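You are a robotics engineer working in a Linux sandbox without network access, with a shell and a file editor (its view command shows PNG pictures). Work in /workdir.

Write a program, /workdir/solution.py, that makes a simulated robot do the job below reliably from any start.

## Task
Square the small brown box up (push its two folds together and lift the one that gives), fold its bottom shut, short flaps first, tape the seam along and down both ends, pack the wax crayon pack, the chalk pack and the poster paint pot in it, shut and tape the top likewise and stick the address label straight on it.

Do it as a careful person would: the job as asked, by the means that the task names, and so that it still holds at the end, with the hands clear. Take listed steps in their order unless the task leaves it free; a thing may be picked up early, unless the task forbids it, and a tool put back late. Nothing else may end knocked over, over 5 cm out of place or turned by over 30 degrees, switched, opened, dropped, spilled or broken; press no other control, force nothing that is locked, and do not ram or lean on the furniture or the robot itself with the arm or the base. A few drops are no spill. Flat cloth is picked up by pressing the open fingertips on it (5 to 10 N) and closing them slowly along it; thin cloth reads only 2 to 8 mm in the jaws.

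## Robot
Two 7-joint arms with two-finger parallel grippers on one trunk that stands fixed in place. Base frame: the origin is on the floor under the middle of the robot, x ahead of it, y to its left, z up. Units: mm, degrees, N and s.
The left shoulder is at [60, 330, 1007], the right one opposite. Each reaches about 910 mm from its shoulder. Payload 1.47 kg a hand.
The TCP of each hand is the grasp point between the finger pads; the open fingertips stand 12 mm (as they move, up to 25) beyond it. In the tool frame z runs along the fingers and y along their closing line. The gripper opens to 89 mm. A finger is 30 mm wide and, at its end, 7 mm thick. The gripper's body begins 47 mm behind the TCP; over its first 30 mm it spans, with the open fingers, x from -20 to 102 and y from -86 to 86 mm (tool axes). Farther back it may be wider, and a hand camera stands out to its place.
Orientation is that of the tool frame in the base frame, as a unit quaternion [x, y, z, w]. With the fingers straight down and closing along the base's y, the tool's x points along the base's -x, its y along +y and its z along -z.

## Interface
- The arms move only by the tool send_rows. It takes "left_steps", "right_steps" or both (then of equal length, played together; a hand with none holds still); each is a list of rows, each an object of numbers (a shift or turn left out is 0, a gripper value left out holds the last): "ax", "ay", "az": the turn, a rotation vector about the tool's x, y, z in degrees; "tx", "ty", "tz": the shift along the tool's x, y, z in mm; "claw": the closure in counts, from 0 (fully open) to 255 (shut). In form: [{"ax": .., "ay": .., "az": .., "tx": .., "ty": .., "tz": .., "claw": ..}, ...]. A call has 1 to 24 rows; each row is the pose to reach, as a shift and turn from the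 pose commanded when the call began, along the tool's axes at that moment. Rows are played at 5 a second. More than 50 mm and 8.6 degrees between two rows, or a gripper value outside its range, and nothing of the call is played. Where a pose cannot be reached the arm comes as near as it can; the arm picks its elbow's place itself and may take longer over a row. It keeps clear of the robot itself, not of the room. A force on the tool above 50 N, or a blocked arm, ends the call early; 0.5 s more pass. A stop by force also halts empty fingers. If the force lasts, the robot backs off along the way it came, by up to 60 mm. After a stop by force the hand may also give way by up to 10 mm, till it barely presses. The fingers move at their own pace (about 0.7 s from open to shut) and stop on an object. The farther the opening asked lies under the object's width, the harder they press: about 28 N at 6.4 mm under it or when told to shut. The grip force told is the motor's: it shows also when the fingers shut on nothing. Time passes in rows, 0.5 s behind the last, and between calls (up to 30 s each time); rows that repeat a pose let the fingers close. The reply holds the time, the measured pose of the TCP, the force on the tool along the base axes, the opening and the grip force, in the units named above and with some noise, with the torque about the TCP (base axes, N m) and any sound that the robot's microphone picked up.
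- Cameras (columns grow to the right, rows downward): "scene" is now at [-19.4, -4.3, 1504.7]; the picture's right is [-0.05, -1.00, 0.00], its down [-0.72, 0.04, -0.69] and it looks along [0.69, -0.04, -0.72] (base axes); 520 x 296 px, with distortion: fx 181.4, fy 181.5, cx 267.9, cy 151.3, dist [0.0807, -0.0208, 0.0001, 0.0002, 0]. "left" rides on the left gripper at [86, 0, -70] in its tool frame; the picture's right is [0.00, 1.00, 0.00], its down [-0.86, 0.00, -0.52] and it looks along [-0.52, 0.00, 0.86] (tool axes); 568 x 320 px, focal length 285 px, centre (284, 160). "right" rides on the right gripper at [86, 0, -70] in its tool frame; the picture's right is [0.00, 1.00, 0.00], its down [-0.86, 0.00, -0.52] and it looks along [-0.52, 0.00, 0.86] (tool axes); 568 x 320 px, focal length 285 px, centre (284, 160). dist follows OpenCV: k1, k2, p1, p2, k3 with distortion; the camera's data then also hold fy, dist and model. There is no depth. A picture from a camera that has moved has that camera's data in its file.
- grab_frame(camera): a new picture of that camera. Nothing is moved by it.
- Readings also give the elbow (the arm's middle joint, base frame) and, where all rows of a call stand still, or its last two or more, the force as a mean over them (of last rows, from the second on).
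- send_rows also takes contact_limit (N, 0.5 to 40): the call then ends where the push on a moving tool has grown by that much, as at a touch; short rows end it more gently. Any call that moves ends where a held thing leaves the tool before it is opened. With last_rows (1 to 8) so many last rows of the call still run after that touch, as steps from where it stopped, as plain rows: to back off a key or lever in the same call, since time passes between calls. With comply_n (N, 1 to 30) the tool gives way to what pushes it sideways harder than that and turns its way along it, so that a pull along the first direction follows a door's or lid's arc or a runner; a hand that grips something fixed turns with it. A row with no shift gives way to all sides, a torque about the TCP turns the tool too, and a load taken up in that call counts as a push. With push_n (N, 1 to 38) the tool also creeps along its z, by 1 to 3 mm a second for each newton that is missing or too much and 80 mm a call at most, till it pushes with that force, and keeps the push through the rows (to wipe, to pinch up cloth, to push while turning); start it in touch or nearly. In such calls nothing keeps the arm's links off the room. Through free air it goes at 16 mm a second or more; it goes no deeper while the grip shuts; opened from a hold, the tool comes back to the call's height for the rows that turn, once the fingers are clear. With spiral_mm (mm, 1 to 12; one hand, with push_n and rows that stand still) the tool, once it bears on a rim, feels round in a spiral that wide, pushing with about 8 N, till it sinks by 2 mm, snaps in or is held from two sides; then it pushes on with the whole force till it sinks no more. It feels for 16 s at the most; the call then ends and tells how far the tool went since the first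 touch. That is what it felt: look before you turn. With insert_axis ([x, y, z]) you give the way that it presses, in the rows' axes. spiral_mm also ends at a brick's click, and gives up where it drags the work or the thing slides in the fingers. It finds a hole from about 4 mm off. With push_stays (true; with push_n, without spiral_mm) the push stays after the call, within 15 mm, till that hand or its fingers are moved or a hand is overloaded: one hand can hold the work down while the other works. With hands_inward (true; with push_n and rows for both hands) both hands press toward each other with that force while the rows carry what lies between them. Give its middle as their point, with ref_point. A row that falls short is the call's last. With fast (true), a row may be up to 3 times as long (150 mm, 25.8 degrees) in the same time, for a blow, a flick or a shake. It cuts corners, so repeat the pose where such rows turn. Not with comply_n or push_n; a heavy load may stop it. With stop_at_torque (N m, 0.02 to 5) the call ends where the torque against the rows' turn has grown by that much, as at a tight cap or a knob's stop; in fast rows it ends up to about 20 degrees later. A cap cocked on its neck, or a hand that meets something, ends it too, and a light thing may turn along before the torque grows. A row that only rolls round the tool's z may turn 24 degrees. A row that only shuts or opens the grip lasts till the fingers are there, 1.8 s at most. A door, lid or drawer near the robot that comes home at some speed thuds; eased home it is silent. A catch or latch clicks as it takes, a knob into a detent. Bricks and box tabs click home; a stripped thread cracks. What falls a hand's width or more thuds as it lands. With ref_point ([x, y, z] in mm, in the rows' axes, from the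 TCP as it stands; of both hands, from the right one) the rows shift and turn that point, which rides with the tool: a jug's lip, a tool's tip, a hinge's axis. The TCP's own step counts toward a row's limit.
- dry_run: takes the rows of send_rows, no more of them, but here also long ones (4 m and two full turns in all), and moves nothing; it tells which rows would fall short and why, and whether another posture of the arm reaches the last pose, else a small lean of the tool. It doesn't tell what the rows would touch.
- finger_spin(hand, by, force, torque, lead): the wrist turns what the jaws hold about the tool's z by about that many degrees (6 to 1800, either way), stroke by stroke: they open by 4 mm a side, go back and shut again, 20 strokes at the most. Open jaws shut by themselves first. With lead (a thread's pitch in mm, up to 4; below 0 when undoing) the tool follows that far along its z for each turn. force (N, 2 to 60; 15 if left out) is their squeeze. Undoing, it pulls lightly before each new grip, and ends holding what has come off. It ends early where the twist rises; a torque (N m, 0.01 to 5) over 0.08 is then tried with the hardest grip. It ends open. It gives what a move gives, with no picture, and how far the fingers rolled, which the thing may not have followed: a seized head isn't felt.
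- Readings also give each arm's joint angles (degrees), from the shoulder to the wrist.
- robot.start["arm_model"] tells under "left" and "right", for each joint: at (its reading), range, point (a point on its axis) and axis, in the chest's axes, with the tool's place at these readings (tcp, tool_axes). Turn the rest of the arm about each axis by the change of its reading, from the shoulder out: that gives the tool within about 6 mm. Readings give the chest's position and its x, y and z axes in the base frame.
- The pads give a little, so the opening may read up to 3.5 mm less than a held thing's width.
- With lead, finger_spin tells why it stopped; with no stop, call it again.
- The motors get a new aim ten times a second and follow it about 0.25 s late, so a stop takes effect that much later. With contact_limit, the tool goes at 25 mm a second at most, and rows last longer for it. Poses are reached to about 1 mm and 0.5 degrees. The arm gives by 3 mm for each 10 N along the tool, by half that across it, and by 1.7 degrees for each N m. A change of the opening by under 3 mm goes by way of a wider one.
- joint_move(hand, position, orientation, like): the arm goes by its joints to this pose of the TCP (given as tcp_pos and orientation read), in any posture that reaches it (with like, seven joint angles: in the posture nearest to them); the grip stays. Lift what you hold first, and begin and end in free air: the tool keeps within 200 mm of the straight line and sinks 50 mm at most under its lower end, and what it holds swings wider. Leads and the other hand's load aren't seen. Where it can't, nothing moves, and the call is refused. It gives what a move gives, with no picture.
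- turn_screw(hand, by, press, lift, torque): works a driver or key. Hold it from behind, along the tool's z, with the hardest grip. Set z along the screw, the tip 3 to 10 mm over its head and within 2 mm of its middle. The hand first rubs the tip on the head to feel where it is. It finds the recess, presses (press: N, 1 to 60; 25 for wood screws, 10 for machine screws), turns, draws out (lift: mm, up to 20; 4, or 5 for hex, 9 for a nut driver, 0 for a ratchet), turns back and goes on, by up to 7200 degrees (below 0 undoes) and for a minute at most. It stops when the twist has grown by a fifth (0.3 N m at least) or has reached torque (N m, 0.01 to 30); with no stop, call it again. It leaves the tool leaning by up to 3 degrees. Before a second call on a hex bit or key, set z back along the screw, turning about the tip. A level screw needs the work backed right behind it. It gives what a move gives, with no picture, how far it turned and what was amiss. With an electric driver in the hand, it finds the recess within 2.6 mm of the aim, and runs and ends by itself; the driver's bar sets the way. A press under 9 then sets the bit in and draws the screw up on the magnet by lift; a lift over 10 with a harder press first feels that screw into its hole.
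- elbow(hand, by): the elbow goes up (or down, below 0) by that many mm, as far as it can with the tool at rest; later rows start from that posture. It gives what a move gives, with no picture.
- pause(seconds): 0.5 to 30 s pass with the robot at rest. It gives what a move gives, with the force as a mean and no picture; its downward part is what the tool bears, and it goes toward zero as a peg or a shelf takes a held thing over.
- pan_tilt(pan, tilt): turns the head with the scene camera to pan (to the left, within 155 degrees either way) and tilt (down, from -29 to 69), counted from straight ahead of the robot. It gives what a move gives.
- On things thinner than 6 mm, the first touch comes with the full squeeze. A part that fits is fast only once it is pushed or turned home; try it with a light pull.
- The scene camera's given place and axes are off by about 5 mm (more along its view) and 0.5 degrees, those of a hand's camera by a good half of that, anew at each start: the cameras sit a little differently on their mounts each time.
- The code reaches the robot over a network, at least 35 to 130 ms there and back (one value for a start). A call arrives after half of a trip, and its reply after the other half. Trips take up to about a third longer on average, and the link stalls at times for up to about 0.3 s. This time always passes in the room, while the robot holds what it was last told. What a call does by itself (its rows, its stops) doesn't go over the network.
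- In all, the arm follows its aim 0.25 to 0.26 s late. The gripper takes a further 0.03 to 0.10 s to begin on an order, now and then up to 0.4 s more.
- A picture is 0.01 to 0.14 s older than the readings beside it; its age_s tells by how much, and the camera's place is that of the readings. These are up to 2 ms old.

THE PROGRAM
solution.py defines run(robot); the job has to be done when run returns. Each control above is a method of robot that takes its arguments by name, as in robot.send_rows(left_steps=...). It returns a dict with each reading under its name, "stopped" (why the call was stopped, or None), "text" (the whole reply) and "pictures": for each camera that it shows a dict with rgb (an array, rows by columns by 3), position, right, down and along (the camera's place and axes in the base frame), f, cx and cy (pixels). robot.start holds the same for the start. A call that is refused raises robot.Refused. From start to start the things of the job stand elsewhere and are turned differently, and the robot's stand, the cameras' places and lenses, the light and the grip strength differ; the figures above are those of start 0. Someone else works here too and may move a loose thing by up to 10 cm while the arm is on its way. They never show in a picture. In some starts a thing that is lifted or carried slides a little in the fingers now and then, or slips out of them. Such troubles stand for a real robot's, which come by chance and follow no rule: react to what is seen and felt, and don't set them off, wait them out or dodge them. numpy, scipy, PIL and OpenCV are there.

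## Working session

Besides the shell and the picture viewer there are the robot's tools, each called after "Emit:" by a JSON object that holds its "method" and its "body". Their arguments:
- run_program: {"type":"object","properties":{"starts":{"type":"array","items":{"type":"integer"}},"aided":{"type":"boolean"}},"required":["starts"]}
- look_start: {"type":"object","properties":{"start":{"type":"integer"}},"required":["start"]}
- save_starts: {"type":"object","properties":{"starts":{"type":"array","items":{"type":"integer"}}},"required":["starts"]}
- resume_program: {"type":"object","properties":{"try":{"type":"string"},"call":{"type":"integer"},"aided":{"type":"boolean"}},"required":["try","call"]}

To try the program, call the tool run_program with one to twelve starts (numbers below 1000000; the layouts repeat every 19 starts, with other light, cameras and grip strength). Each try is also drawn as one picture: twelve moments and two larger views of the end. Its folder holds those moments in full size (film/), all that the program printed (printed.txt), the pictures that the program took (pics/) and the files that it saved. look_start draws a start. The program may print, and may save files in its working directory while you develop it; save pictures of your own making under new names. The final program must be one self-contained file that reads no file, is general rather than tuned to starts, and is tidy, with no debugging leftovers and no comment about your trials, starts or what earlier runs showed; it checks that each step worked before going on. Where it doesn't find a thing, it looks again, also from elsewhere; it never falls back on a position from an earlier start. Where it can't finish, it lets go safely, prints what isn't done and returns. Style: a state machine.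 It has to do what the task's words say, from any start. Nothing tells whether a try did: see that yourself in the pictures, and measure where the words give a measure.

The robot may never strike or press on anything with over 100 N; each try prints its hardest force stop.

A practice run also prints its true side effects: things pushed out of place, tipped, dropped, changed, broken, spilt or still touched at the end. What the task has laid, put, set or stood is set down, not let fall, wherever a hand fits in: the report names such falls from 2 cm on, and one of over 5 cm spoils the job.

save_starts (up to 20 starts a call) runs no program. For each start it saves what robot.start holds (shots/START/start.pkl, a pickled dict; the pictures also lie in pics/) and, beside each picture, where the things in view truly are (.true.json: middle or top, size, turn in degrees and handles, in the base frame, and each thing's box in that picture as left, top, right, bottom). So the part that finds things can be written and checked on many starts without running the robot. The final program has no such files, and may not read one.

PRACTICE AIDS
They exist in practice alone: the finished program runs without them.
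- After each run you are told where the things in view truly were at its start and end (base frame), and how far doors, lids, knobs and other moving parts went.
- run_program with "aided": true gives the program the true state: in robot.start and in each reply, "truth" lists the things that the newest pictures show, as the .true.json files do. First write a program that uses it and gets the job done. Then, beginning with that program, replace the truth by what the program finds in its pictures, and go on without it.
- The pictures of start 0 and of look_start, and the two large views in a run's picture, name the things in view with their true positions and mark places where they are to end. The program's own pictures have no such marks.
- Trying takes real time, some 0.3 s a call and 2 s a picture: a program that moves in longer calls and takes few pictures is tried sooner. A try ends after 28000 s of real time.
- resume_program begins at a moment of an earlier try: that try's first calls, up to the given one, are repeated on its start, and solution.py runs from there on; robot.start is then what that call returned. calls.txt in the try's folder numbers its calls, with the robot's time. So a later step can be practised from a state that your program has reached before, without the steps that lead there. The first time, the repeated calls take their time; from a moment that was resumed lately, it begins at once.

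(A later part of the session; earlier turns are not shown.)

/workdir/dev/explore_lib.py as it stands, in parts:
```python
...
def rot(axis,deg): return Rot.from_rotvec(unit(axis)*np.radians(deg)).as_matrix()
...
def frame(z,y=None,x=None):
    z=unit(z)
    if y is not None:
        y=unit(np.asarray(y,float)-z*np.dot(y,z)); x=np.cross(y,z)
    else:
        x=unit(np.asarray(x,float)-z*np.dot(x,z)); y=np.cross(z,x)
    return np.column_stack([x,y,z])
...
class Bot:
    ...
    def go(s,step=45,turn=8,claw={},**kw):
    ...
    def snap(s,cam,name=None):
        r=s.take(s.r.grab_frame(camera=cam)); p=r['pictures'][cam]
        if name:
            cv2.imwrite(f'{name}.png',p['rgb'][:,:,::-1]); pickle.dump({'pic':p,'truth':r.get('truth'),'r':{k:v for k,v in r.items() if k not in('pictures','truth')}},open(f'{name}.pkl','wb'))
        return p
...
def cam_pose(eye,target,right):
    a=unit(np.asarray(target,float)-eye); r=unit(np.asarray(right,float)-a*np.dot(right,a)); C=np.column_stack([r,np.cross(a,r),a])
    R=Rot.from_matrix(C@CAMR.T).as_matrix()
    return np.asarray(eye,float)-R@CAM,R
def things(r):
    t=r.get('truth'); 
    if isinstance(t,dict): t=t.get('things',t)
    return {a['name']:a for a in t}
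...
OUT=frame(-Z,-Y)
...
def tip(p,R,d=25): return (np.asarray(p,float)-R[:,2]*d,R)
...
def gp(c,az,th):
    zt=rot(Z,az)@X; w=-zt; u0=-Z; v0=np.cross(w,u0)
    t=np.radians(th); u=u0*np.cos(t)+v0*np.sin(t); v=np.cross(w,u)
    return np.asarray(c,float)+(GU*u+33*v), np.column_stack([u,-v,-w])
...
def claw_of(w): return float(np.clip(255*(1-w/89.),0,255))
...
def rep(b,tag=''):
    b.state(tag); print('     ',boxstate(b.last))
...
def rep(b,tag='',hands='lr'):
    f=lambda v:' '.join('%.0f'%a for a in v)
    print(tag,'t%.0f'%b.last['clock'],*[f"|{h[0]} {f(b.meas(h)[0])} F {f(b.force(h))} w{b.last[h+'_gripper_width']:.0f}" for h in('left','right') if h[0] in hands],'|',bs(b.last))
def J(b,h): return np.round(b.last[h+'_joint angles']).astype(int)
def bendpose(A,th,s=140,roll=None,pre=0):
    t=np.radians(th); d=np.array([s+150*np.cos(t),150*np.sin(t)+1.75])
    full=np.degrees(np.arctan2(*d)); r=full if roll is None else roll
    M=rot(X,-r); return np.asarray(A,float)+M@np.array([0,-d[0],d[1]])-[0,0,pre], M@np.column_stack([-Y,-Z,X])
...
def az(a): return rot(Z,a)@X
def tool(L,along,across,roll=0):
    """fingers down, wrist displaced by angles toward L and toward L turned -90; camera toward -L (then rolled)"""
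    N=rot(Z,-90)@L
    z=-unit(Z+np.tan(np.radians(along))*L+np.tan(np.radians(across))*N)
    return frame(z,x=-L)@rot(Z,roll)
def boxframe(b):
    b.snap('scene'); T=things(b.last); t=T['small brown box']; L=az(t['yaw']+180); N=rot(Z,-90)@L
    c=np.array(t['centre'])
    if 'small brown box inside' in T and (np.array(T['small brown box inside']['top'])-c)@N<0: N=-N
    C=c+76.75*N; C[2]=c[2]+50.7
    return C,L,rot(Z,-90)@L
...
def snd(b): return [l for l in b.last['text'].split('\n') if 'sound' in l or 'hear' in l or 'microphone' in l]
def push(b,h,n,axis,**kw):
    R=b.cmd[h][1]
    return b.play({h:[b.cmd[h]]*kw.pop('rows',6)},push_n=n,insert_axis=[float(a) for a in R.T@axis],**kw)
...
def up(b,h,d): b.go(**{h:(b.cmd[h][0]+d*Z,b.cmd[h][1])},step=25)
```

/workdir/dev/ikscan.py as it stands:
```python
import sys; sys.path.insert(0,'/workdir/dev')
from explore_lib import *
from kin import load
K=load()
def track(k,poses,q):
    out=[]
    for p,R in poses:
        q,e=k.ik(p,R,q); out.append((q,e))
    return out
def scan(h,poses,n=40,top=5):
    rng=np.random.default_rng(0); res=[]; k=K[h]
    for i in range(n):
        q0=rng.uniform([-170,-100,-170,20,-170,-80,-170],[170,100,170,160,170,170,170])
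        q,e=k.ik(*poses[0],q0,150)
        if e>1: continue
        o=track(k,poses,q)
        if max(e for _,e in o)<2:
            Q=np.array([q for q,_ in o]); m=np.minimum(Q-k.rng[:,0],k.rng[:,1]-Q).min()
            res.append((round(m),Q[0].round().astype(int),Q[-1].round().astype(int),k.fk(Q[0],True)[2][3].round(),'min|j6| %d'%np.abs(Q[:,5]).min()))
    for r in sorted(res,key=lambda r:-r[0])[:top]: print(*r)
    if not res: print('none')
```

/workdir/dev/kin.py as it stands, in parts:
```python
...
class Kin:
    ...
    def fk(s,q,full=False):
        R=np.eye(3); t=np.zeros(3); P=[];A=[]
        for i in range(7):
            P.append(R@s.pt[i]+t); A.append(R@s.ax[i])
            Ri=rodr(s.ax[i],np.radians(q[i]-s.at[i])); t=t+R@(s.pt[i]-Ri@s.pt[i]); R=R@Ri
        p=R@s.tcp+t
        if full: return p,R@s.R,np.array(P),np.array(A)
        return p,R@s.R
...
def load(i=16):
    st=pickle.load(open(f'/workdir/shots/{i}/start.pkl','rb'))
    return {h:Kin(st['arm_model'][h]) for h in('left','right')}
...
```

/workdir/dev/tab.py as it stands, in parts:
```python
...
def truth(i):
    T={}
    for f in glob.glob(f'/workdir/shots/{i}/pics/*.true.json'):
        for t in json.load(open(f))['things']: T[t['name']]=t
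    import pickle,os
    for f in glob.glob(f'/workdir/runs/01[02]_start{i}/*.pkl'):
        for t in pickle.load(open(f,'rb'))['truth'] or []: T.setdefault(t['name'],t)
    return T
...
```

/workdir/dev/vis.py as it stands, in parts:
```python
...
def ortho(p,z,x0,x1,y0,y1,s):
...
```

View /workdir/m.png

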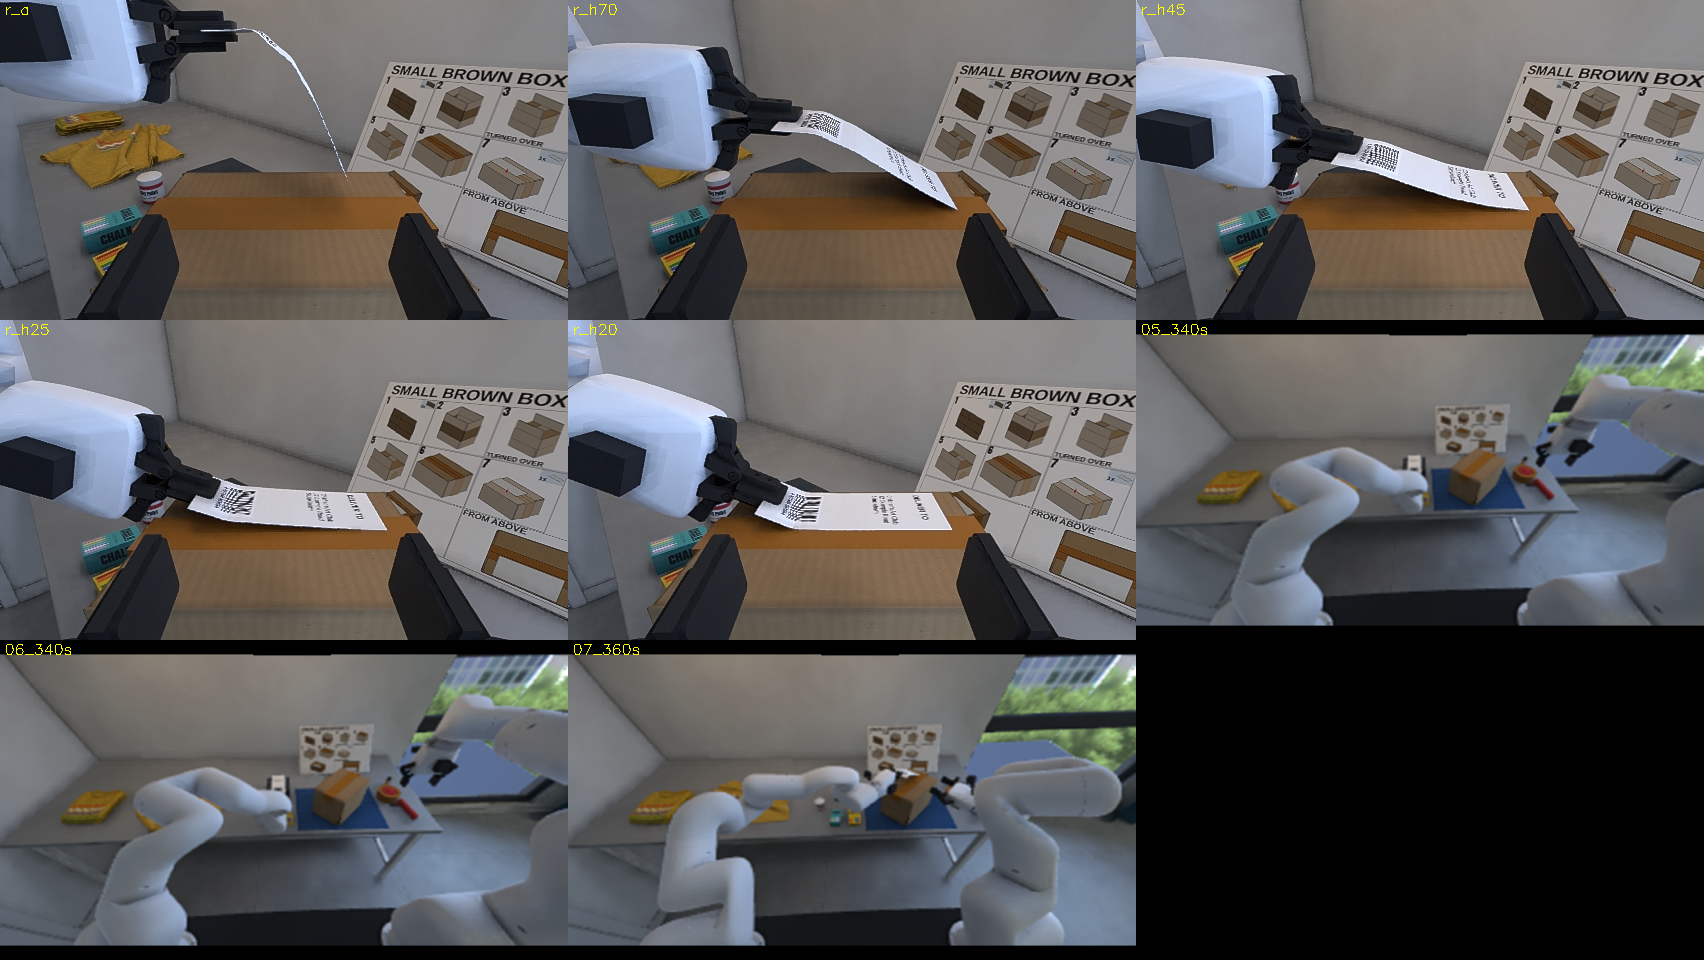

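```bash
cd /workdir && cat > dev/e25.py <<'E'
def lab(b):
    return [(t['centre'],t['yaw'],t['tilt']) for n,t in things(b.last).items() if 'address' in n]
def run(robot):
    b=Bot(robot); C,L,N=boxframe(b); C[2]=911; print(C,L); n=38
    def show(tag):
        b.snap('right','r_'+tag); l=lab(b); rep(b,tag)
        if l: d=np.array(l[0][0])-C; print('   s%.0f n%.0f z%.0f'%(d@L,d@N,d[2]),l[0][1:],snd(b))
    RH=frame(-Z,x=L); RH=frame(-Z,x=rot(Z,-90)@L)
    RH=frame(-Z,x=-N)
    b.go(right=(b.cmd['right'][0]+60*Z,b.cmd['right'][1])); b.go(right=(C+n*N-20*L+70*Z,RH),claw={'right':claw_of(70)}); print(J(b,'right'))
    b.go(right=(C+n*N-20*L+24*Z,RH),step=15); push(b,'right',12,-Z,push_stays=True,rows=6); show('press')
    p,R=b.cmd['left']; b.go(left=(p+4*Z,R),claw={'left':claw_of(10)}); show('open')
    for d in (10,20,35,60):
        b.go(left=(p+4*Z+d*L,R),step=5); show('d%d'%d)
    b.go(left=(p+60*Z+120*L,R),step=20)
    up(b,'right',25); b.go(right=(C+n*N+35*L+45*Z,RH)); show('before'); b.go(right=(C+n*N+35*L+24*Z,RH),step=10); push(b,'right',12,-Z,rows=6); up(b,'right',40)
    b.go(right=cam_pose(C-200*N+130*Z,C+n*N+30*Z,-L),claw={'right':0}); show('end')
    b.go(right=cam_pose(C-60*N+230*Z,C,-L)); show('top'); print([t for n,t in things(b.last).items() if 'address' in n])
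E
cat dev/explore_lib.py dev/e25.py > solution.py
```

```text
(no output)
```

Emit:
{"method": "resume_program", "body": {"try": "runs/035_start16", "call": 204, "aided": true}}

```text
start 16: the program ran to its end; ended at 396 s after 27 calls; force stops 1, the hardest at 64 N; side effects: none; picture: runs/036_start16/film.png
truly, at the start (base frame, mm): small brown box middle [673.0, -185.0, 734.0], turned -90.0 degrees; wax crayon pack middle [598.0, 2.0, 741.0], turned -87.0 degrees; small brown box inside top [628.0, -185.0, 810.0], turned -90.0 degrees; chalk pack middle [593.0, 90.0, 748.0], turned -94.0 degrees; poster paint pot middle [687.0, 173.0, 758.0], turned -54.0 degrees; address label middle [803.0, 40.0, 805.0], turned -90.0 degrees; small brown box front bottom flap middle [584.0, -185.0, 734.0], turned to 0.0 degrees (shut 90.0, open 0.0); small brown box left bottom flap middle [588.0, -150.0, 740.0], turned to 0.0 degrees (shut 90.0, open 0.0); small brown box back bottom flap middle [584.0, -335.0, 743.0], turned to 0.0 degrees (shut 90.0, open 0.0); small brown box left wall middle [673.0, -150.0, 740.0], turned to 2.0 degrees (shut 90.0, open 0.0); label feeder middle [804.0, 40.0, 767.0], turned -90.0 degrees; small brown box back wall middle [673.0, -335.0, 743.0], turned to 178.0 degrees (shut 90.0, open 0.0)
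truly, at the end (base frame, mm): small brown box middle [587.0, -298.0, 858.0], turned -47.0 degrees; wax crayon pack middle [598.0, 2.0, 741.0], turned -87.0 degrees; small brown box inside top [643.0, -246.0, 903.0], turned -47.0 degrees; chalk pack middle [593.0, 90.0, 748.0], turned -94.0 degrees; poster paint pot middle [687.0, 173.0, 758.0], turned -54.0 degrees; address label middle [674.0, -225.0, 912.0], turned -138.0 degrees; small brown box front bottom flap middle [615.0, -272.0, 909.0], turned to 90.2 degrees (shut 90.0, open 0.0); small brown box right bottom flap middle [693.0, -300.0, 905.0], turned to 89.9 degrees (shut 90.0, open 0.0); small brown box left bottom flap middle [593.0, -192.0, 905.0], turned to 89.9 degrees (shut 90.0, open 0.0); small brown box back bottom flap middle [672.0, -220.0, 909.0], turned to 90.1 degrees (shut 90.0, open 0.0); small brown box left wall middle [568.0, -164.0, 858.0], turned to 89.5 degrees (shut 90.0, open 0.0); small brown box right wall middle [719.0, -328.0, 858.0], turned to 89.5 degrees (shut 90.0, open 0.0); small brown box back wall middle [700.0, -194.0, 858.0], turned to 90.5 degrees (shut 90.0, open 0.0); small brown box left top flap middle [568.0, -164.0, 774.0], turned to -0.0 degrees (shut 90.0, open 0.0); small brown box front top flap middle [587.0, -297.0, 770.0], turned to 0.3 degrees (shut 90.0, open 0.0); small brown box back top flap middle [700.0, -195.0, 770.0], turned to 1.0 degrees (shut 90.0, open 0.0)
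truly, parts that move: small brown box front bottom flap turns from 90 (shut) to 0 (open) degrees: 0 at the start, 0 to 90.3 on the way, 90.2 at the end; small brown box left bottom flap turns from 90 (shut) to 0 (open) degrees: 0 at the start, 0 to 90 on the way, 89.9 at the end; small brown box back bottom flap turns from 90 (shut) to 0 (open) degrees: 0 at the start, 0 to 90.3 on the way, 90.1 at the end; small brown box left wall turns from 90 (shut) to 0 (open) degrees: 2 at the start, 2 to 89.5 on the way, 89.5 at the end; small brown box back wall turns from 90 (shut) to 0 (open) degrees: 178 at the start, 90.5 to 178 on the way, 90.5 at the end; small brown box back top flap turns from 90 (shut) to 0 (open) degrees: -0.8 at the start, -1.1 to 2.1 on the way, 1 at the end; small brown box left top flap turns from 90 (shut) to 0 (open) degrees: -0 at the start, -0 to -0 on the way, -0 at the end; small brown box right top flap turns from 90 (shut) to 0 (open) degrees: 0 at the start, 0 to 0 on the way, 0 at the end
[ 663.3 -252.9  911. ] [-0.7  0.7  0. ]
SHORT right ['right hand out of reach, approached as far as the arm can: row 17 (row 17: joint 7 at its end (1 is at the shoulder); short by 7.0 mm and 8.0 degrees)']
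[ -20   67   60   26  -14  114 -176]
SHORT right ['right hand out of reach, approached as far as the arm can: row 3 (row 3: joint 7 at its end (1 is at the shoulder); short by 9.0 mm and 6.0 degrees)']
SHORT right []
press t373 |l 632 -168 932 F -0 -1 0 w0 |r 677 -261 947 F 0 -1 2 w70 | box[610, -310, 859] y-43 t90 bb=90 fb=90 lb=90 lw=90
   s-8 n36 z8 (-134.0, 0) []
open t374 |l 631 -167 935 F -0 -0 1 w10 |r 677 -260 935 F 0 -2 4 w72 | box[609, -303, 858] y-43 t90 bb=90 fb=90 lw=90
   s-3 n41 z9 (-133.0, 0) []
d10 t376 |l 623 -161 935 F -1 0 0 w10 |r 677 -261 932 F 2 0 3 w72 | box[609, -302, 858] y-43 t90 bb=90 fb=90 lw=90
   s0 n41 z7 (-133.0, 0) []
d20 t377 |l 616 -154 935 F -0 0 -0 w10 |r 677 -261 932 F 0 -1 3 w72 | box[609, -302, 858] y-43 t90 bb=90 fb=90 lw=90
   s0 n41 z4 (-133.0, 0) []
d35 t379 |l 605 -145 935 F -1 1 0 w10 |r 677 -261 932 F 0 -1 3 w72 | box[609, -302, 858] y-43 t90 bb=90 fb=90 lw=90
   s1 n40 z1 (-133.0, 0) []
d60 t381 |l 587 -126 935 F -0 0 0 w10 |r 677 -261 932 F 0 -1 4 w72 | box[609, -302, 858] y-43 t90 bb=90 fb=90 lw=90
   s1 n40 z1 (-133.0, 0) []
SHORT right ['right hand out of reach, approached as far as the arm can: row 3 (row 3: joint 7 at its end (1 is at the shoulder); short by 10.0 mm and 8.0 degrees)']
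before t385 |l 543 -86 991 F -0 0 0 w10 |r 671 -236 956 F 0 -0 0 w70 | box[609, -302, 858] y-43 t90 bb=90 fb=90 lb=90 lw=90 rb=90
   s1 n40 z1 (-133.0, 0) []
SHORT right ['right hand out of reach, approached as far as the arm can: row 1 (row 1: joint 7 at its end (1 is at the shoulder); short by 6.0 mm and 3.0 degrees)']
end t393 |l 543 -86 991 F 0 -0 -0 w10 |r 580 -339 955 F -0 0 -0 w89 | box[587, -298, 858] y-47 t90 bb=90 fb=90 lw=90 rb=90
   s11 n28 z1 (-138.0, 0) []
top t396 |l 543 -86 992 F 0 -0 -0 w10 |r 614 -304 1018 F 1 -0 0 w89 | box[587, -298, 858] y-47 t90 bb=90 fb=90 lb=90 rb=90 rw=90
   s11 n28 z1 (-138.0, 0) []
[{'name': 'address label', 'centre': [674.0, -225.0, 912.0], 'size': [70.0, 164.0, 0.0], 'yaw': -138.0, 'tilt': 0, 'foot_top_z': [911.0, 913.0]}]
```

```bash
cd /workdir && ls runs | tr '\n' ' '; for d in runs/013_start16 runs/014_start16; do echo $d; grep -c ltouch $d/printed.txt; done; cat $(grep -l ltouch runs/*/printed.txt | tail -1) | cut -c1-260 | sed 's/fr bo fl=[-0-9]*; //;s/le bo fl=[-0-9]*; //;s/ba bo fl=[-0-9]*; //' | head -50; python - <<'E'
import pickle,numpy as np
np.set_printoptions(precision=0,suppress=True,linewidth=200)
for i in range(0,19,2):
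    s=pickle.load(open(f'shots/{i}/start.pkl','rb'))
    print(i,np.array(s['left_tcp_pos']),np.array(s['left_joint angles']),np.array(s['right_tcp_pos']),np.array(s['right_joint angles']),s['head pan, tilt'],s['chest position'])
E
```

```text
002_start1 003_start16 004_start16 005_start16 006_start16 007_start16 008_start16 009_start16 010_start0 010_start1 010_start10 010_start11 010_start2 010_start3 010_start4 010_start5 010_start6 010_start7 010_start8 010_start9 011_start16 012_start12 012_start13 012_start14 012_start15 012_start17 012_start18 013_start16 014_start16 015_start16 016_start16 017_start16 018_start16 019_start16 020_start16 021_start16 022_start16 023_start16 024_start16 025_start16 026_start16 027_start16 028_start16 029_start16 030_start16 031_start16 032_start16 033_start16 034_start16 035_start16 036_start16 runs/013_start16
1
runs/014_start16
1
 t14 |l 667 -52 805 F 0 0 1 w0 |r 664 -468 810 F 1 -0 -0 w0 | box[673, -185, 734] y-90 t0 lw=2
ltouch t16 |l 667 -53 761 F 0 0 2 w0 |r 664 -468 810 F -0 -0 1 w0 | box[673, -185, 734] y-90 t0 lw=2
rtouch t19 |l 667 -52 761 F 0 0 2 w0 |r 663 -469 758 F 1 -0 1 w0 | box[673, -185, 734] y-90 t0 lw=2
lin t21 |l 667 -65 761 F 0 -0 -0 w0 |r 663 -469 760 F 1 -1 -0 w0 | box[673, -185, 734] y-90 t0 lw=2
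rin t22 |l 667 -64 761 F -0 1 -0 w0 |r 663 -457 759 F 0 -0 -0 w0 | box[673, -184, 734] y-90 t0 lw=2
comp t24 |l 672 -53 761 F 0 12 4 w0 |r 662 -444 760 F -0 -14 0 w0 | box[676, -172, 734] y-91 t0 lw=2
2 t25 |l 675 -44 761 F -0 20 4 w0 |r 663 -434 766 F -0 -22 1 w0 | box[678, -163, 734] y-91 t0 rw=4
4 t26 |l 675 -44 761 F -0 21 5 w0 |r 663 -433 772 F -1 -23 1 w0 | box[678, -162, 734] y-91 t0 rw=7
8 t27 |l 674 -43 761 F -0 21 5 w0 |r 663 -431 782 F -1 -23 3 w0 | box[678, -162, 734] y-91 t0 rw=11
12 t28 |l 675 -43 761 F -0 21 5 w0 |r 663 -429 794 F -0 -20 2 w0 | box[678, -162, 734] y-91 t0 rw=15
20 t29 |l 673 -48 760 F 0 16 4 w0 |r 665 -428 811 F 0 -13 4 w0 | box[678, -167, 734] y-91 t0 rw=22
30 t30 |l 673 -48 760 F 2 16 3 w0 |r 664 -419 833 F -0 -9 3 w0 | box[678, -168, 734] y-91 t0 rw=32
45 t32 |l 673 -48 760 F 0 16 2 w0 |r 665 -395 865 F -1 -6 2 w0 | box[678, -169, 734] y-91 t0 rw=47
60 t33 |l 671 -55 764 F -2 12 5 w0 |r 665 -368 888 F 1 -10 1 w0 | box[676, -184, 734] y-90 t0 rw=67
75 t35 |l 668 -60 761 F -1 5 1 w0 |r 664 -328 902 F -0 -5 0 w0 | box[673, -234, 736] y-90 t1 rw=102
90 t37 |l 672 -47 760 F -4 23 2 w0 |r 664 -305 910 F 3 -23 1 w0 | box[675, -233, 746] y-90 t3 rw=109
75 t38 |l 672 -50 760 F 0 15 3 w0 |r 664 -335 910 F 1 -2 -1 w0 | box[675, -209, 738] y-91 t2 rw=88
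60 t40 |l 672 -50 760 F 0 14 4 w0 |r 664 -380 893 F -0 0 1 w0 | box[676, -194, 734] y-91 t0 rw=66
45 t42 |l 672 -50 760 F -0 15 3 w0 |r 665 -421 869 F -0 1 1 w0 | box[676, -194, 734] y-91 t0 rw=49
35 t43 |l 672 -50 760 F -0 15 4 w0 |r 666 -448 849 F -1 0 -0 w0 | box[676, -194, 734] y-91 t0 rw=49
 t45 |l 647 -45 909 F 0 -0 1 w0 |r 666 -470 948 F -0 1 1 w0 | box[676, -194, 734] y-91 t0 rw=49
 t45 |l 647 -45 909 F 0 -0 1 w0 |r 666 -470 948 F -0 1 1 w0 | box[676, -194, 734] y-91 t0 rw=49
0 [ 381.   90. 1078.] [  42.  -15.   -5.  114.   -1.   81. -142.] [ 453. -196. 1005.] [  97.  -34.  -64.  121.  -31.   77. -135.] [-2.9, 46.2] [0.0, -0.0, 1007.1]
2 [ 429.  173. 1008.] [  39.  -15.  -14.  125.   -4.   70. -154.] [ 410. -215. 1061.] [  79.  -34.  -45.  122.  -24.   84. -139.] [-9.0, 49.2] [0.0, -0.0, 1007.1]
4 [ 401.  540. 1055.] [-30. -15.  -1. 118.  -0.  77. 149.] [ 490. -360. 1010.] [  76.  -29.  -67.  118.  -27.   76. -161.] [-2.8, 48.2] [-0.2, 0.0, 1007.1]
6 [519. 179. 976.] [   4.    2.   14.  113.   -1.   65. -161.] [ 411. -212. 1042.] [  79.  -34.  -47.  124.  -25.   82. -138.] [-10.0, 50.7] [0.1, 0.1, 1007.0]
8 [ 446.  125. 1058.] [  41.   -9.  -12.  111.   -2.   77. -150.] [ 396. -240. 1064.] [  75.  -40.  -43.  124.  -26.   87. -139.] [3.7, 39.2] [0.1, -0.0, 1006.9]
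10 [490. 211. 982.] [ 104.  -33.  -76.  118.  -33.   74. -138.] [ 536. -227.  985.] [ -65.   29.   91.  109.  -30.   74. -145.] [-15.8, 40.5] [0.0, 0.1, 1007.0]
12 [ 415.  205. 1075.] [  38.  -21.  -15.  119.   -5.   81. -156.] [ 434. -237. 1078.] [  94.  -43.  -55.  115.  -34.   93. -134.] [-2.3, 47.9] [-0.0, -0.2, 1007.0]
14 [504. 592. 987.] [ -8.   9. -24. 104.   4.  68. 147.] [ 430. -317. 1062.] [  61.  -33.  -45.  121.  -23.   84. -156.] [-13.7, 50.5] [-0.0, -0.1, 1007.0]
16 [442. 136. 980.] [  40.   -8.  -12.  124.   -2.   65. -152.] [ 409. -218. 1074.] [  78.  -34.  -44.  120.  -23.   87. -139.] [-2.4, 46.6] [-0.2, 0.1, 1006.8]
18 [ 479.  632. 1009.] [-10.   8. -28. 101.   4.  72. 141.] [ 541. -309. 1001.] [ 102.  -30.  -85.  108.  -31.   76. -154.] [-5.9, 46.2] [-0.1, 0.2, 1006.9]
```

```bash
cd /workdir && cat > /tmp/s.py <<'E'
import sys; sys.path.insert(0,'dev')
from ikscan import *
import hand as H
SH={'left':np.array([60,330,1007.]),'right':np.array([60,-330,1007.])}
k=K['right']; q=[-20,67,60,26,-14,114,-176]
def wrist(k,q):
    p,R,P,A=k.fk(q,True); a=A[4]; w=P[4]+a*((P[5]-P[4])@a); return R.T@(w-p)
print(wrist(k,q),wrist(k,[0,0,0,90,0,90,0]),wrist(k,[0,0,0,90,0,0,0]))
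def span(h,pose):
    p,R=pose; d=p-247*R[:,2]-SH[h]; hh=d@R[:,2]; rho=np.sqrt(d@d-hh*hh)
    return np.hypot(rho-76,hh),np.hypot(rho+76,hh)
print(span('right',k.fk(q)))
for a in(55,60,65):
  for yc in(-160,-230,-290):
    L=az(a+90);N=az(a);C=np.array([625,yc,911.])
    o=dict(A=span('right',gp(C-170*L+50*Z,a,-15)),A2=span('right',gp(C-150*L+30*Z,a,5)),B=span('right',gp(C+125*L-68*Z,a,70)),
      side=span('left',tip(C+55*N+10*L,tool(L,20,45),26)),side2=span('left',tip(C+58*N+10*L,tool(L,40,20),26)),side3=span('left',tip(C+58*N+40*L,tool(L,30,20),26)),
      press=span('left',tip(C+75*L,tool(L,40,0),13)),stand=span('right',(C+77*N-30*L+120*Z,OUT)),
      sh=span('right',(C-72*L-36*N+100*Z,OUT)),pot=span('right',(C-45*L+70*Z,OUT)))
    print(a,yc,{n:int(v[0]) for n,v in o.items()})
E
python /tmp/s.py; grep -h "SHORT" runs/02[1-3]_start16/printed.txt | cut -c1-200; cat runs/022_start16/printed.txt | head -5 | cut -c1-200
```

```text
[  75.8   -5.4 -246.8] [ -76.    -0.  -246.8] [ -76.    -0.  -246.8]
(np.float64(648.5157521273616), np.float64(774.3556977722411))
55 -160 {'A': 589, 'A2': 516, 'B': 219, 'side': 615, 'side2': 510, 'side3': 518, 'press': 452, 'stand': 652, 'sh': 591, 'pot': 586}
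55 -230 {'A': 608, 'A2': 532, 'B': 172, 'side': 643, 'side2': 548, 'side3': 555, 'press': 502, 'stand': 635, 'sh': 584, 'pot': 574}
55 -290 {'A': 631, 'A2': 552, 'B': 147, 'side': 672, 'side2': 586, 'side3': 591, 'press': 547, 'stand': 625, 'sh': 584, 'pot': 570}
60 -160 {'A': 614, 'A2': 538, 'B': 194, 'side': 594, 'side2': 499, 'side3': 506, 'press': 456, 'stand': 650, 'sh': 597, 'pot': 588}
60 -230 {'A': 633, 'A2': 554, 'B': 156, 'side': 622, 'side2': 539, 'side3': 544, 'press': 507, 'stand': 632, 'sh': 590, 'pot': 576}
60 -290 {'A': 654, 'A2': 575, 'B': 143, 'side': 652, 'side2': 578, 'side3': 581, 'press': 554, 'stand': 622, 'sh': 590, 'pot': 572}
65 -160 {'A': 638, 'A2': 561, 'B': 176, 'side': 573, 'side2': 490, 'side3': 496, 'press': 462, 'stand': 648, 'sh': 602, 'pot': 591}
65 -230 {'A': 656, 'A2': 577, 'B': 150, 'side': 602, 'side2': 532, 'side3': 535, 'press': 514, 'stand': 629, 'sh': 595, 'pot': 579}
65 -290 {'A': 676, 'A2': 596, 'B': 152, 'side': 633, 'side2': 571, 'side3': 574, 'press': 562, 'stand': 618, 'sh': 595, 'pot': 574}
SHORT right ['right hand out of reach, approached as far as the arm can: row 7 (row 7: the arm is stretched; short by 13.0 mm and 0.0 degrees)']
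SHORT right ['right hand out of reach, approached as far as the arm can: row 4 (row 4: the arm is stretched; short by 5.0 mm and 2.0 degrees)']
SHORT right ['right hand out of reach, approached as far as the arm can: row 6 (row 6: the arm is stretched; short by 6.0 mm and 3.0 degrees)']
Traceback (most recent call last):
```

```bash
cd /workdir && cat > /tmp/s.py <<'E'
import sys; sys.path.insert(0,'dev')
from ikscan import *
a=56
for yc in(-160,-270):
    L=az(a+90);N=az(a);C=np.array([625,yc,0.])
    def flip(t,back=0):
        M=rot(L,t); c=C+Z*(732+90+45*max(0,np.sin(np.radians(t)))**.5)
        return c+M@((100+back)*L-76.75*N-71*Z), M@frame(-L,x=-Z)
    print(yc); scan('left',[flip(0,90),flip(0,0)]+[flip(t) for t in range(15,181,15)]+[flip(180,80)],n=60,top=8)
E
time python /tmp/s.py
```

```text
-160
5 [-18  97  55 129 149  85 -68] [-60 112  72 139 158  47  82] [346. 379. 941.] min|j6| 44
4 [ 122  108  -51  119   58  -49 -120] [ 56  51 -20 135   8 -91  16] [-49.  81. 885.] min|j6| 41
4 [ -2  76  48 131 165  95 -49] [-60 113  72 139 158  47  81] [ 354.  302. 1042.] min|j6| 44
4 [-26 109  57 127 141  77 -78] [-61 114  72 139 158  47  80] [319. 409. 883.] min|j6| 44
4 [-21 102  56 128 146  82 -72] [-60 114  72 139 158  47  80] [338. 391. 919.] min|j6| 44
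4 [ 127  113  -53  120   58  -44 -114] [ 55  51 -20 135   8 -91  16] [-61.  98. 865.] min|j6| 42
4 [ -54 -112  127  120   58  -45 -115] [-125  -51  160  135    8  -91   15] [-59.  95. 869.] min|j6| 43
4 [ -55 -111  128  120   58  -46 -116] [-126  -51  161  135    8  -91   15] [-57.  92. 872.] min|j6| 43
-270
6 [  85   57  -17  107 -137   68    0] [  37   26   11  130 -166   67  169] [ 101.   59. 1123.] min|j6| 50
6 [  78   56  -10  108 -140   72   -4] [  28   28   20  130 -167   68  166] [ 127.   67. 1129.] min|j6| 51
6 [ 112   75  -48  103 -121   46   16] [  32   27   16  130 -167   68  168] [ -13.   45. 1051.] min|j6| 37
6 [  98   63  -32  105 -130   59    7] [  35   27   13  130 -166   68  169] [  47.   47. 1099.] min|j6| 45
5 [ 129  111  -77   98 -106   11   38] [  39   26    9  130 -166   67  170] [-71.  88. 893.] min|j6| 9
4 [  72   55   -5  108 -143   74   -7] [  20   29   28  130 -169   69  162] [ 146.   73. 1131.] min|j6| 53
4 [  9  88  56 111 168  89 -58] [-36 113  79 128 158  59  83] [344. 241. 988.] min|j6| 51
4 [ 130  114  -80   97 -105    8   40] [  41   26    8  129 -165   67  171] [-69.  94. 880.] min|j6| 6
real	0m16.992s
user	0m16.343s
sys	0m0.251s
```

```bash
cd /workdir && cat > /tmp/s.py <<'E'
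import sys; sys.path.insert(0,'dev')
from explore_lib import *
from tab import truth
import vis, hand as H
for i in range(19):
    T=truth(i); b=T['small brown box']; g=T.get('red tape gun',dict(centre=[704,-551,759],yaw=10))
    e=az(b['yaw']); w=az(b['yaw']+90); C=np.array(b['centre'])*[1,1,0]+262*e
    u=az(g['yaw']); v=az(g['yaw']+90); ro=np.array(g['centre'])*[1,1,0]+143.5*u-50*v
    roll=ro-104.4*u+58.8*v; h0=ro-145*u+33*v; h1=ro-290*u+33*v
    f=lambda p:'(%4.0f %4.0f)'%((p-C)@w,(p-C)@e)
    print(i,'roll',f(roll),'handle',f(h0),f(h1),'z',b['centre'][2],T['chalk pack']['foot_top_z'])
d=vis.L('runs/010_start10/r1'); p=d['pic']
im=vis.ortho(p,770,540,890,-660,-420,2.5)
d=vis.L('runs/031_start16/lab1'); p=d['pic']
im2=vis.ortho(p,800,700,800,-30,110,5.99)
im3=cv2.resize(cv2.imread('runs/032_start16/l1.png')[40:300,180:380],None,fx=3,fy=3)
H_=max(im.shape[0],im2.shape[0],im3.shape[0]); pad=lambda a:np.pad(a,((0,H_-a.shape[0]),(0,0),(0,0)))
cv2.imwrite('m.png',np.hstack([pad(im),pad(im2),pad(np.clip(im3*2.,0,255).astype(np.uint8))]))
E
python /tmp/s.py
```

```text
0 roll (  77   77) handle (  41  109) (-102  134) z 734.0 [730.0, 766.0]
1 roll ( 102   92) handle (  69  127) ( -71  162) z 734.0 [730.0, 766.0]
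2 roll (  77  117) handle (  37  144) (-108  149) z 734.0 [730.0, 766.0]
3 roll ( 124  101) handle (  88  133) ( -56  155) z 734.0 [730.0, 766.0]
4 roll ( -84   75) handle (-133   76) (-257    1) z 734.0 [730.0, 766.0]
5 roll ( 242  -10) handle ( 239   37) ( 151  153) z 734.0 [730.0, 766.0]
6 roll ( 144   56) handle ( 109   89) ( -34  114) z 734.0 [730.0, 766.0]
7 roll (  88   94) handle (  53  127) ( -90  152) z 734.0 [730.0, 766.0]
8 roll ( 176   53) handle ( 147   91) (  12  143) z 734.0 [730.0, 766.0]
9 roll ( 249   36) handle ( 230   81) ( 109  162) z 734.0 [730.0, 766.0]
10 roll (  71   89) handle (  35  121) (-107  146) z 734.0 [730.0, 766.0]
11 roll ( 118   61) handle (  80   91) ( -64  106) z 734.0 [730.0, 766.0]
12 roll (  99   53) handle (  66   88) ( -75  123) z 734.0 [730.0, 766.0]
13 roll (  97   61) handle (  60   91) ( -84  109) z 734.0 [730.0, 766.0]
14 roll (  69   90) handle (  25  110) (-119   89) z 734.0 [730.0, 766.0]
15 roll (  92   60) handle (  56   93) ( -87  118) z 734.0 [730.0, 766.0]
16 roll (  68   89) handle (  32  121) (-110  146) z 734.0 [730.0, 766.0]
17 roll ( 108   65) handle (  72   97) ( -71  120) z 734.0 [730.0, 766.0]
18 roll ( 101   71) handle (  68  106) ( -72  141) z 734.0 [730.0, 766.0]
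```

View /workdir/m.png

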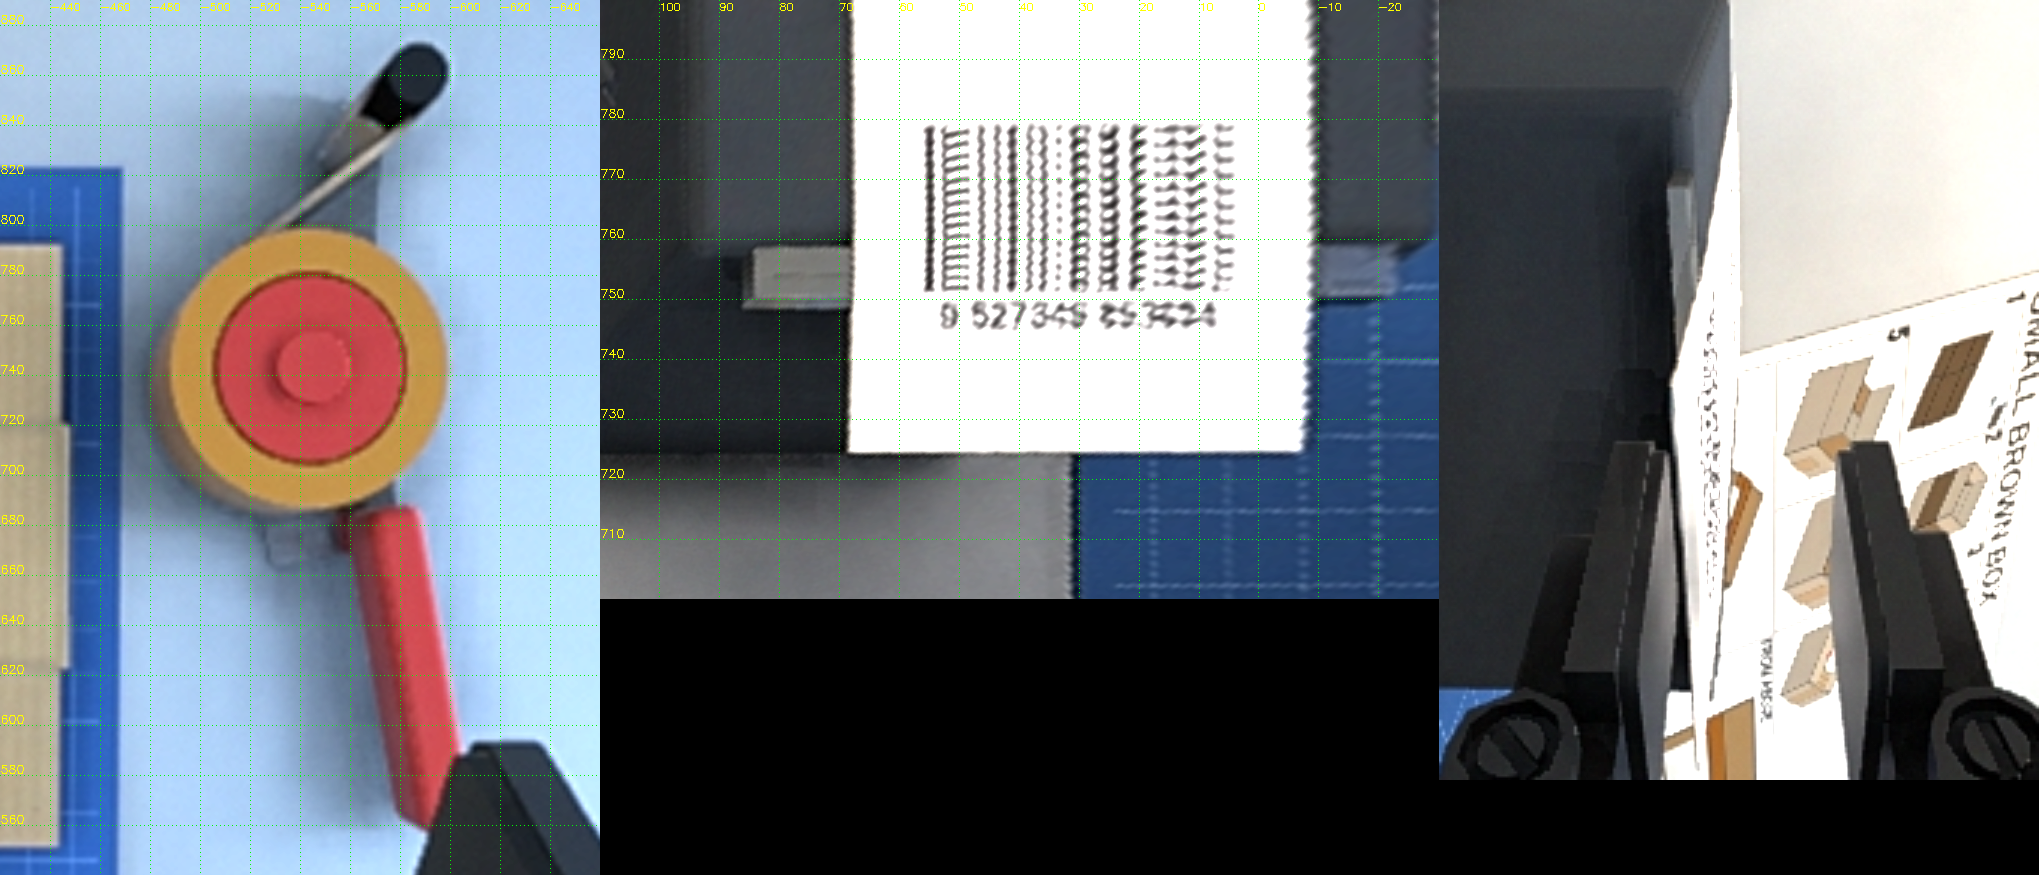

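```bash
cd /workdir && ls runs/035_start16/pics | head -20; python - <<'E'
import json,glob
for f in sorted(glob.glob('/workdir/runs/035_start16/pics/*.true.json'))[:4]:
    print(f,[ (t['name'],t['centre']) for t in json.load(open(f))['things'] if 'label' in t['name']])
import sys; sys.path.insert(0,'dev')
import vis
d=vis.L('runs/035_start16/r_a'); print([(t['name'],t['centre']) for t in d['truth'] if 'label' in t['name']]); print({k:v for k,v in d['pic'].items() if k!='rgb'})
E
```

```text
229_scene.json
229_scene.png
244_right.json
244_right.png
245_right.json
245_right.png
247_right.json
247_right.png
250_right.json
250_right.png
252_right.json
252_right.png
254_right.json
254_right.png
256_right.json
256_right.png
[('address label', [695.0, -235.0, 996.0])]
{'position': array([ 534., -402., 1040.]), 'right': array([ 0.7, -0.7, -0. ]), 'down': array([-0.3, -0.3, -0.9]), 'along': array([ 0.6,  0.7, -0.4]), 'f': 284.9, 'cx': 284.0, 'cy': 160.0, 'age_s': 0.114}
```

```bash
cd /workdir && cat > /tmp/s.py <<'E'
import sys; sys.path.insert(0,'dev')
from ikscan import *
from tab import truth
def poses(i,beta,inside):
    b=truth(i)['small brown box']; e=az(b['yaw']); w=az(b['yaw']+90); A=np.array(b['centre'])*[1,1,0]-112*e+735.5*Z+10*e
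    G=np.column_stack([w,-e,Z]); T=rot(Y,beta)
    def bp(A,th,roll=None):
        p,R=bendpose([0,0,0],th,roll=roll); return A+G@p-(126.5-inside)*w,G@R@T
    p,R=bp(A,47,0)
    o=[(p-70*R[:,2],R),(p,R)]+[bp(A+125*e*k,47,64*k) for k in(.33,.66,1)]+[bp(A+125*e,t) for t in(75,100,132,100,75)]
    return o
for i in(16,17,9,4,5,15):
  for beta,ins in((0,20),(25,18),(45,8)):
    P=poses(i,beta,ins); print(i,beta,P[1][0],P[1][1][:,2].round(2)); scan('right',P,n=24,top=2)
E
time python /tmp/s.py
```

```text
16 0 [ 566. -325.  847.] [1. 0. 0.]
8 [ -94  -50  123  164 -148   79  -48] [ -66  -60   92  146 -156   37  -97] [ 120.  -90. 1173.] min|j6| 31
8 [  76   39  -53  165 -155   85  -58] [ 114   37  -89  149 -152   47 -121] [ 152. -138. 1215.] min|j6| 35
16 25 [ 564. -325.  847.] [ 1. -0.  0.]
30 [ 104   56  -64  151 -108   44  -74] [ 112   74  -77  140 -104   41 -124] [  43.  -70. 1152.] min|j6| 37
29 [ -84  -44  123  152 -111   56  -79] [ -74  -55  110  141 -110   58 -130] [  82. -104. 1199.] min|j6| 51
16 45 [ 554. -325.  847.] [ 1. -1.  0.]
34 [ -86  -47  126  139  -76   55 -105] [ -82  -64  121  130  -85   73 -138] [  84.  -91. 1182.] min|j6| 47
33 [  85   40  -45  139  -82   64 -103] [  91   55  -51  130  -91   84 -138] [ 115. -117. 1207.] min|j6| 56
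17 0 [ 513. -466.  847.] [1. 0. 0.]
8 [  37 -107 -139  167  -38  -28  -15] [ 103  -76 -106  165  -13  -87  -33] [-134. -520.  885.] min|j6| 28
4 [  29 -112 -135  169  -14  -25  -36] [ 102  -80 -105  165  -13  -86  -38] [-146. -489.  862.] min|j6| 24
17 25 [ 511. -466.  847.] [ 1. -0.  0.]
14 [-102  -43  125  167 -135   73  -56] [ -77  -54  107  161 -126   68 -107] [ 149. -121. 1200.] min|j6| 64
14 [  76   41  -55  167 -136   75  -58] [ 101   49  -73  161 -128   72 -110] [ 155. -133. 1209.] min|j6| 67
17 45 [ 501. -466.  847.] [ 1. -1.  0.]
23 [ -93  -42  122  158 -103   57  -80] [ -83  -63  120  150  -95   73 -116] [ 116. -116. 1207.] min|j6| 51
23 [  83   37  -55  158 -104   61  -82] [  93   57  -57  150  -97   80 -116] [ 128. -135. 1221.] min|j6| 56
9 0 [ 508. -408.  847.] [ 1. -0.  0.]
10 [ -96  -45  127  171 -137   78  -52] [ -64  -58   88  153 -147   33 -106] [ 124. -107. 1193.] min|j6| 25
9 [  74   35  -50  172 -142   86  -59] [ 120   39  -98  156 -143   44 -126] [ 153. -152. 1227.] min|j6| 30
9 25 [ 506. -407.  847.] [ 1. -1.  0.]
23 [ -86  -39  123  158 -100   59  -83] [ -76  -49  110  148 -103   63 -136] [  88. -119. 1215.] min|j6| 53
23 [  88   34  -52  158 -102   64  -84] [  99   40  -65  148 -106   72 -138] [ 107. -140. 1231.] min|j6| 58
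9 45 [ 496. -405.  847.] [ 1. -1.  0.]
30 [ -88  -45  126  144  -68   58 -107] [ -85  -61  122  135  -79   77 -141] [  94. -100. 1192.] min|j6| 49
30 [  89   42  -52  144  -70   61 -106] [  92   58  -55  135  -81   80 -141] [ 105. -110. 1202.] min|j6| 53
4 0 [ 625. -451.  847.] [1. 1. 0.]
36 [  83  -57 -122  128   81   46  -74] [  74  -36  -94  145  113   44 -131] [  72. -594. 1144.] min|j6| 37
36 [  83  -57 -123  128   81   46  -74] [  74  -35  -94  145  113   45 -130] [  73. -594. 1145.] min|j6| 37
4 25 [ 623. -452.  847.] [1. 0. 0.]
18 [ -94   47   56  144  130   57 -110] [ -86   35   63  152  133   80 -152] [  88. -568. 1184.] min|j6| 53
17 [  84  -50 -122  144  129   55 -112] [  91  -38 -115  152  132   78 -154] [  79. -576. 1173.] min|j6| 51
4 45 [ 615. -457.  847.] [ 1. -0.  0.]
19 [  71   61  -60  152 -151   70  -42] [  83   78  -60  148 -120   85  -76] [ 192.  -91. 1125.] min|j6| 65
17 [-115  -53  122  153 -154   74  -49] [-103  -68  123  149 -125   95  -81] [ 206. -121. 1161.] min|j6| 68
5 0 [ 549. -258.  847.] [ 1. -1.  0.]
23 [-76 -83 133 125 121 -38  83] [-98 -65 129 101 109 -49   8] [  28.  -34. 1006.] min|j6| 28
3 [ -65 -103  115  118  172  -27   34] [-91 -78 114  97 133 -37  -7] [-17. -55. 922.] min|j6| 18
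5 25 [ 548. -256.  847.] [ 1. -1.  0.]
none
5 45 [ 539. -251.  847.] [ 0. -1.  0.]
none
15 0 [ 565. -260.  847.] [1. 0. 0.]
13 [ -85  -48  123  162 -145   75  -52] [ -61  -57   93  143 -150   35 -105] [  83.  -91. 1183.] min|j6| 27
13 [  87   39  -53  163 -149   80  -60] [ 119   38  -87  145 -147   44 -124] [ 114. -124. 1215.] min|j6| 32
15 25 [ 563. -261.  847.] [ 1. -0.  0.]
33 [ 113   60  -66  148 -101   38  -79] [ 118   79  -78  137  -98   35 -129] [  -1.  -67. 1133.] min|j6| 33
32 [ -78  -43  124  149 -106   56  -83] [ -70  -54  112  138 -107   59 -135] [  58. -104. 1200.] min|j6| 50
15 45 [ 553. -261.  847.] [ 1. -1.  0.]
29 [ -82  -47  128  136  -73   58 -108] [ -78  -63  123  126  -84   76 -142] [  66.  -90. 1183.] min|j6| 50
28 [  86   39  -39  135  -80   69 -106] [  91   52  -45  126  -92   89 -142] [ 109. -118. 1211.] min|j6| 61
real	1m1.898s
user	0m54.644s
sys	0m0.260s
```

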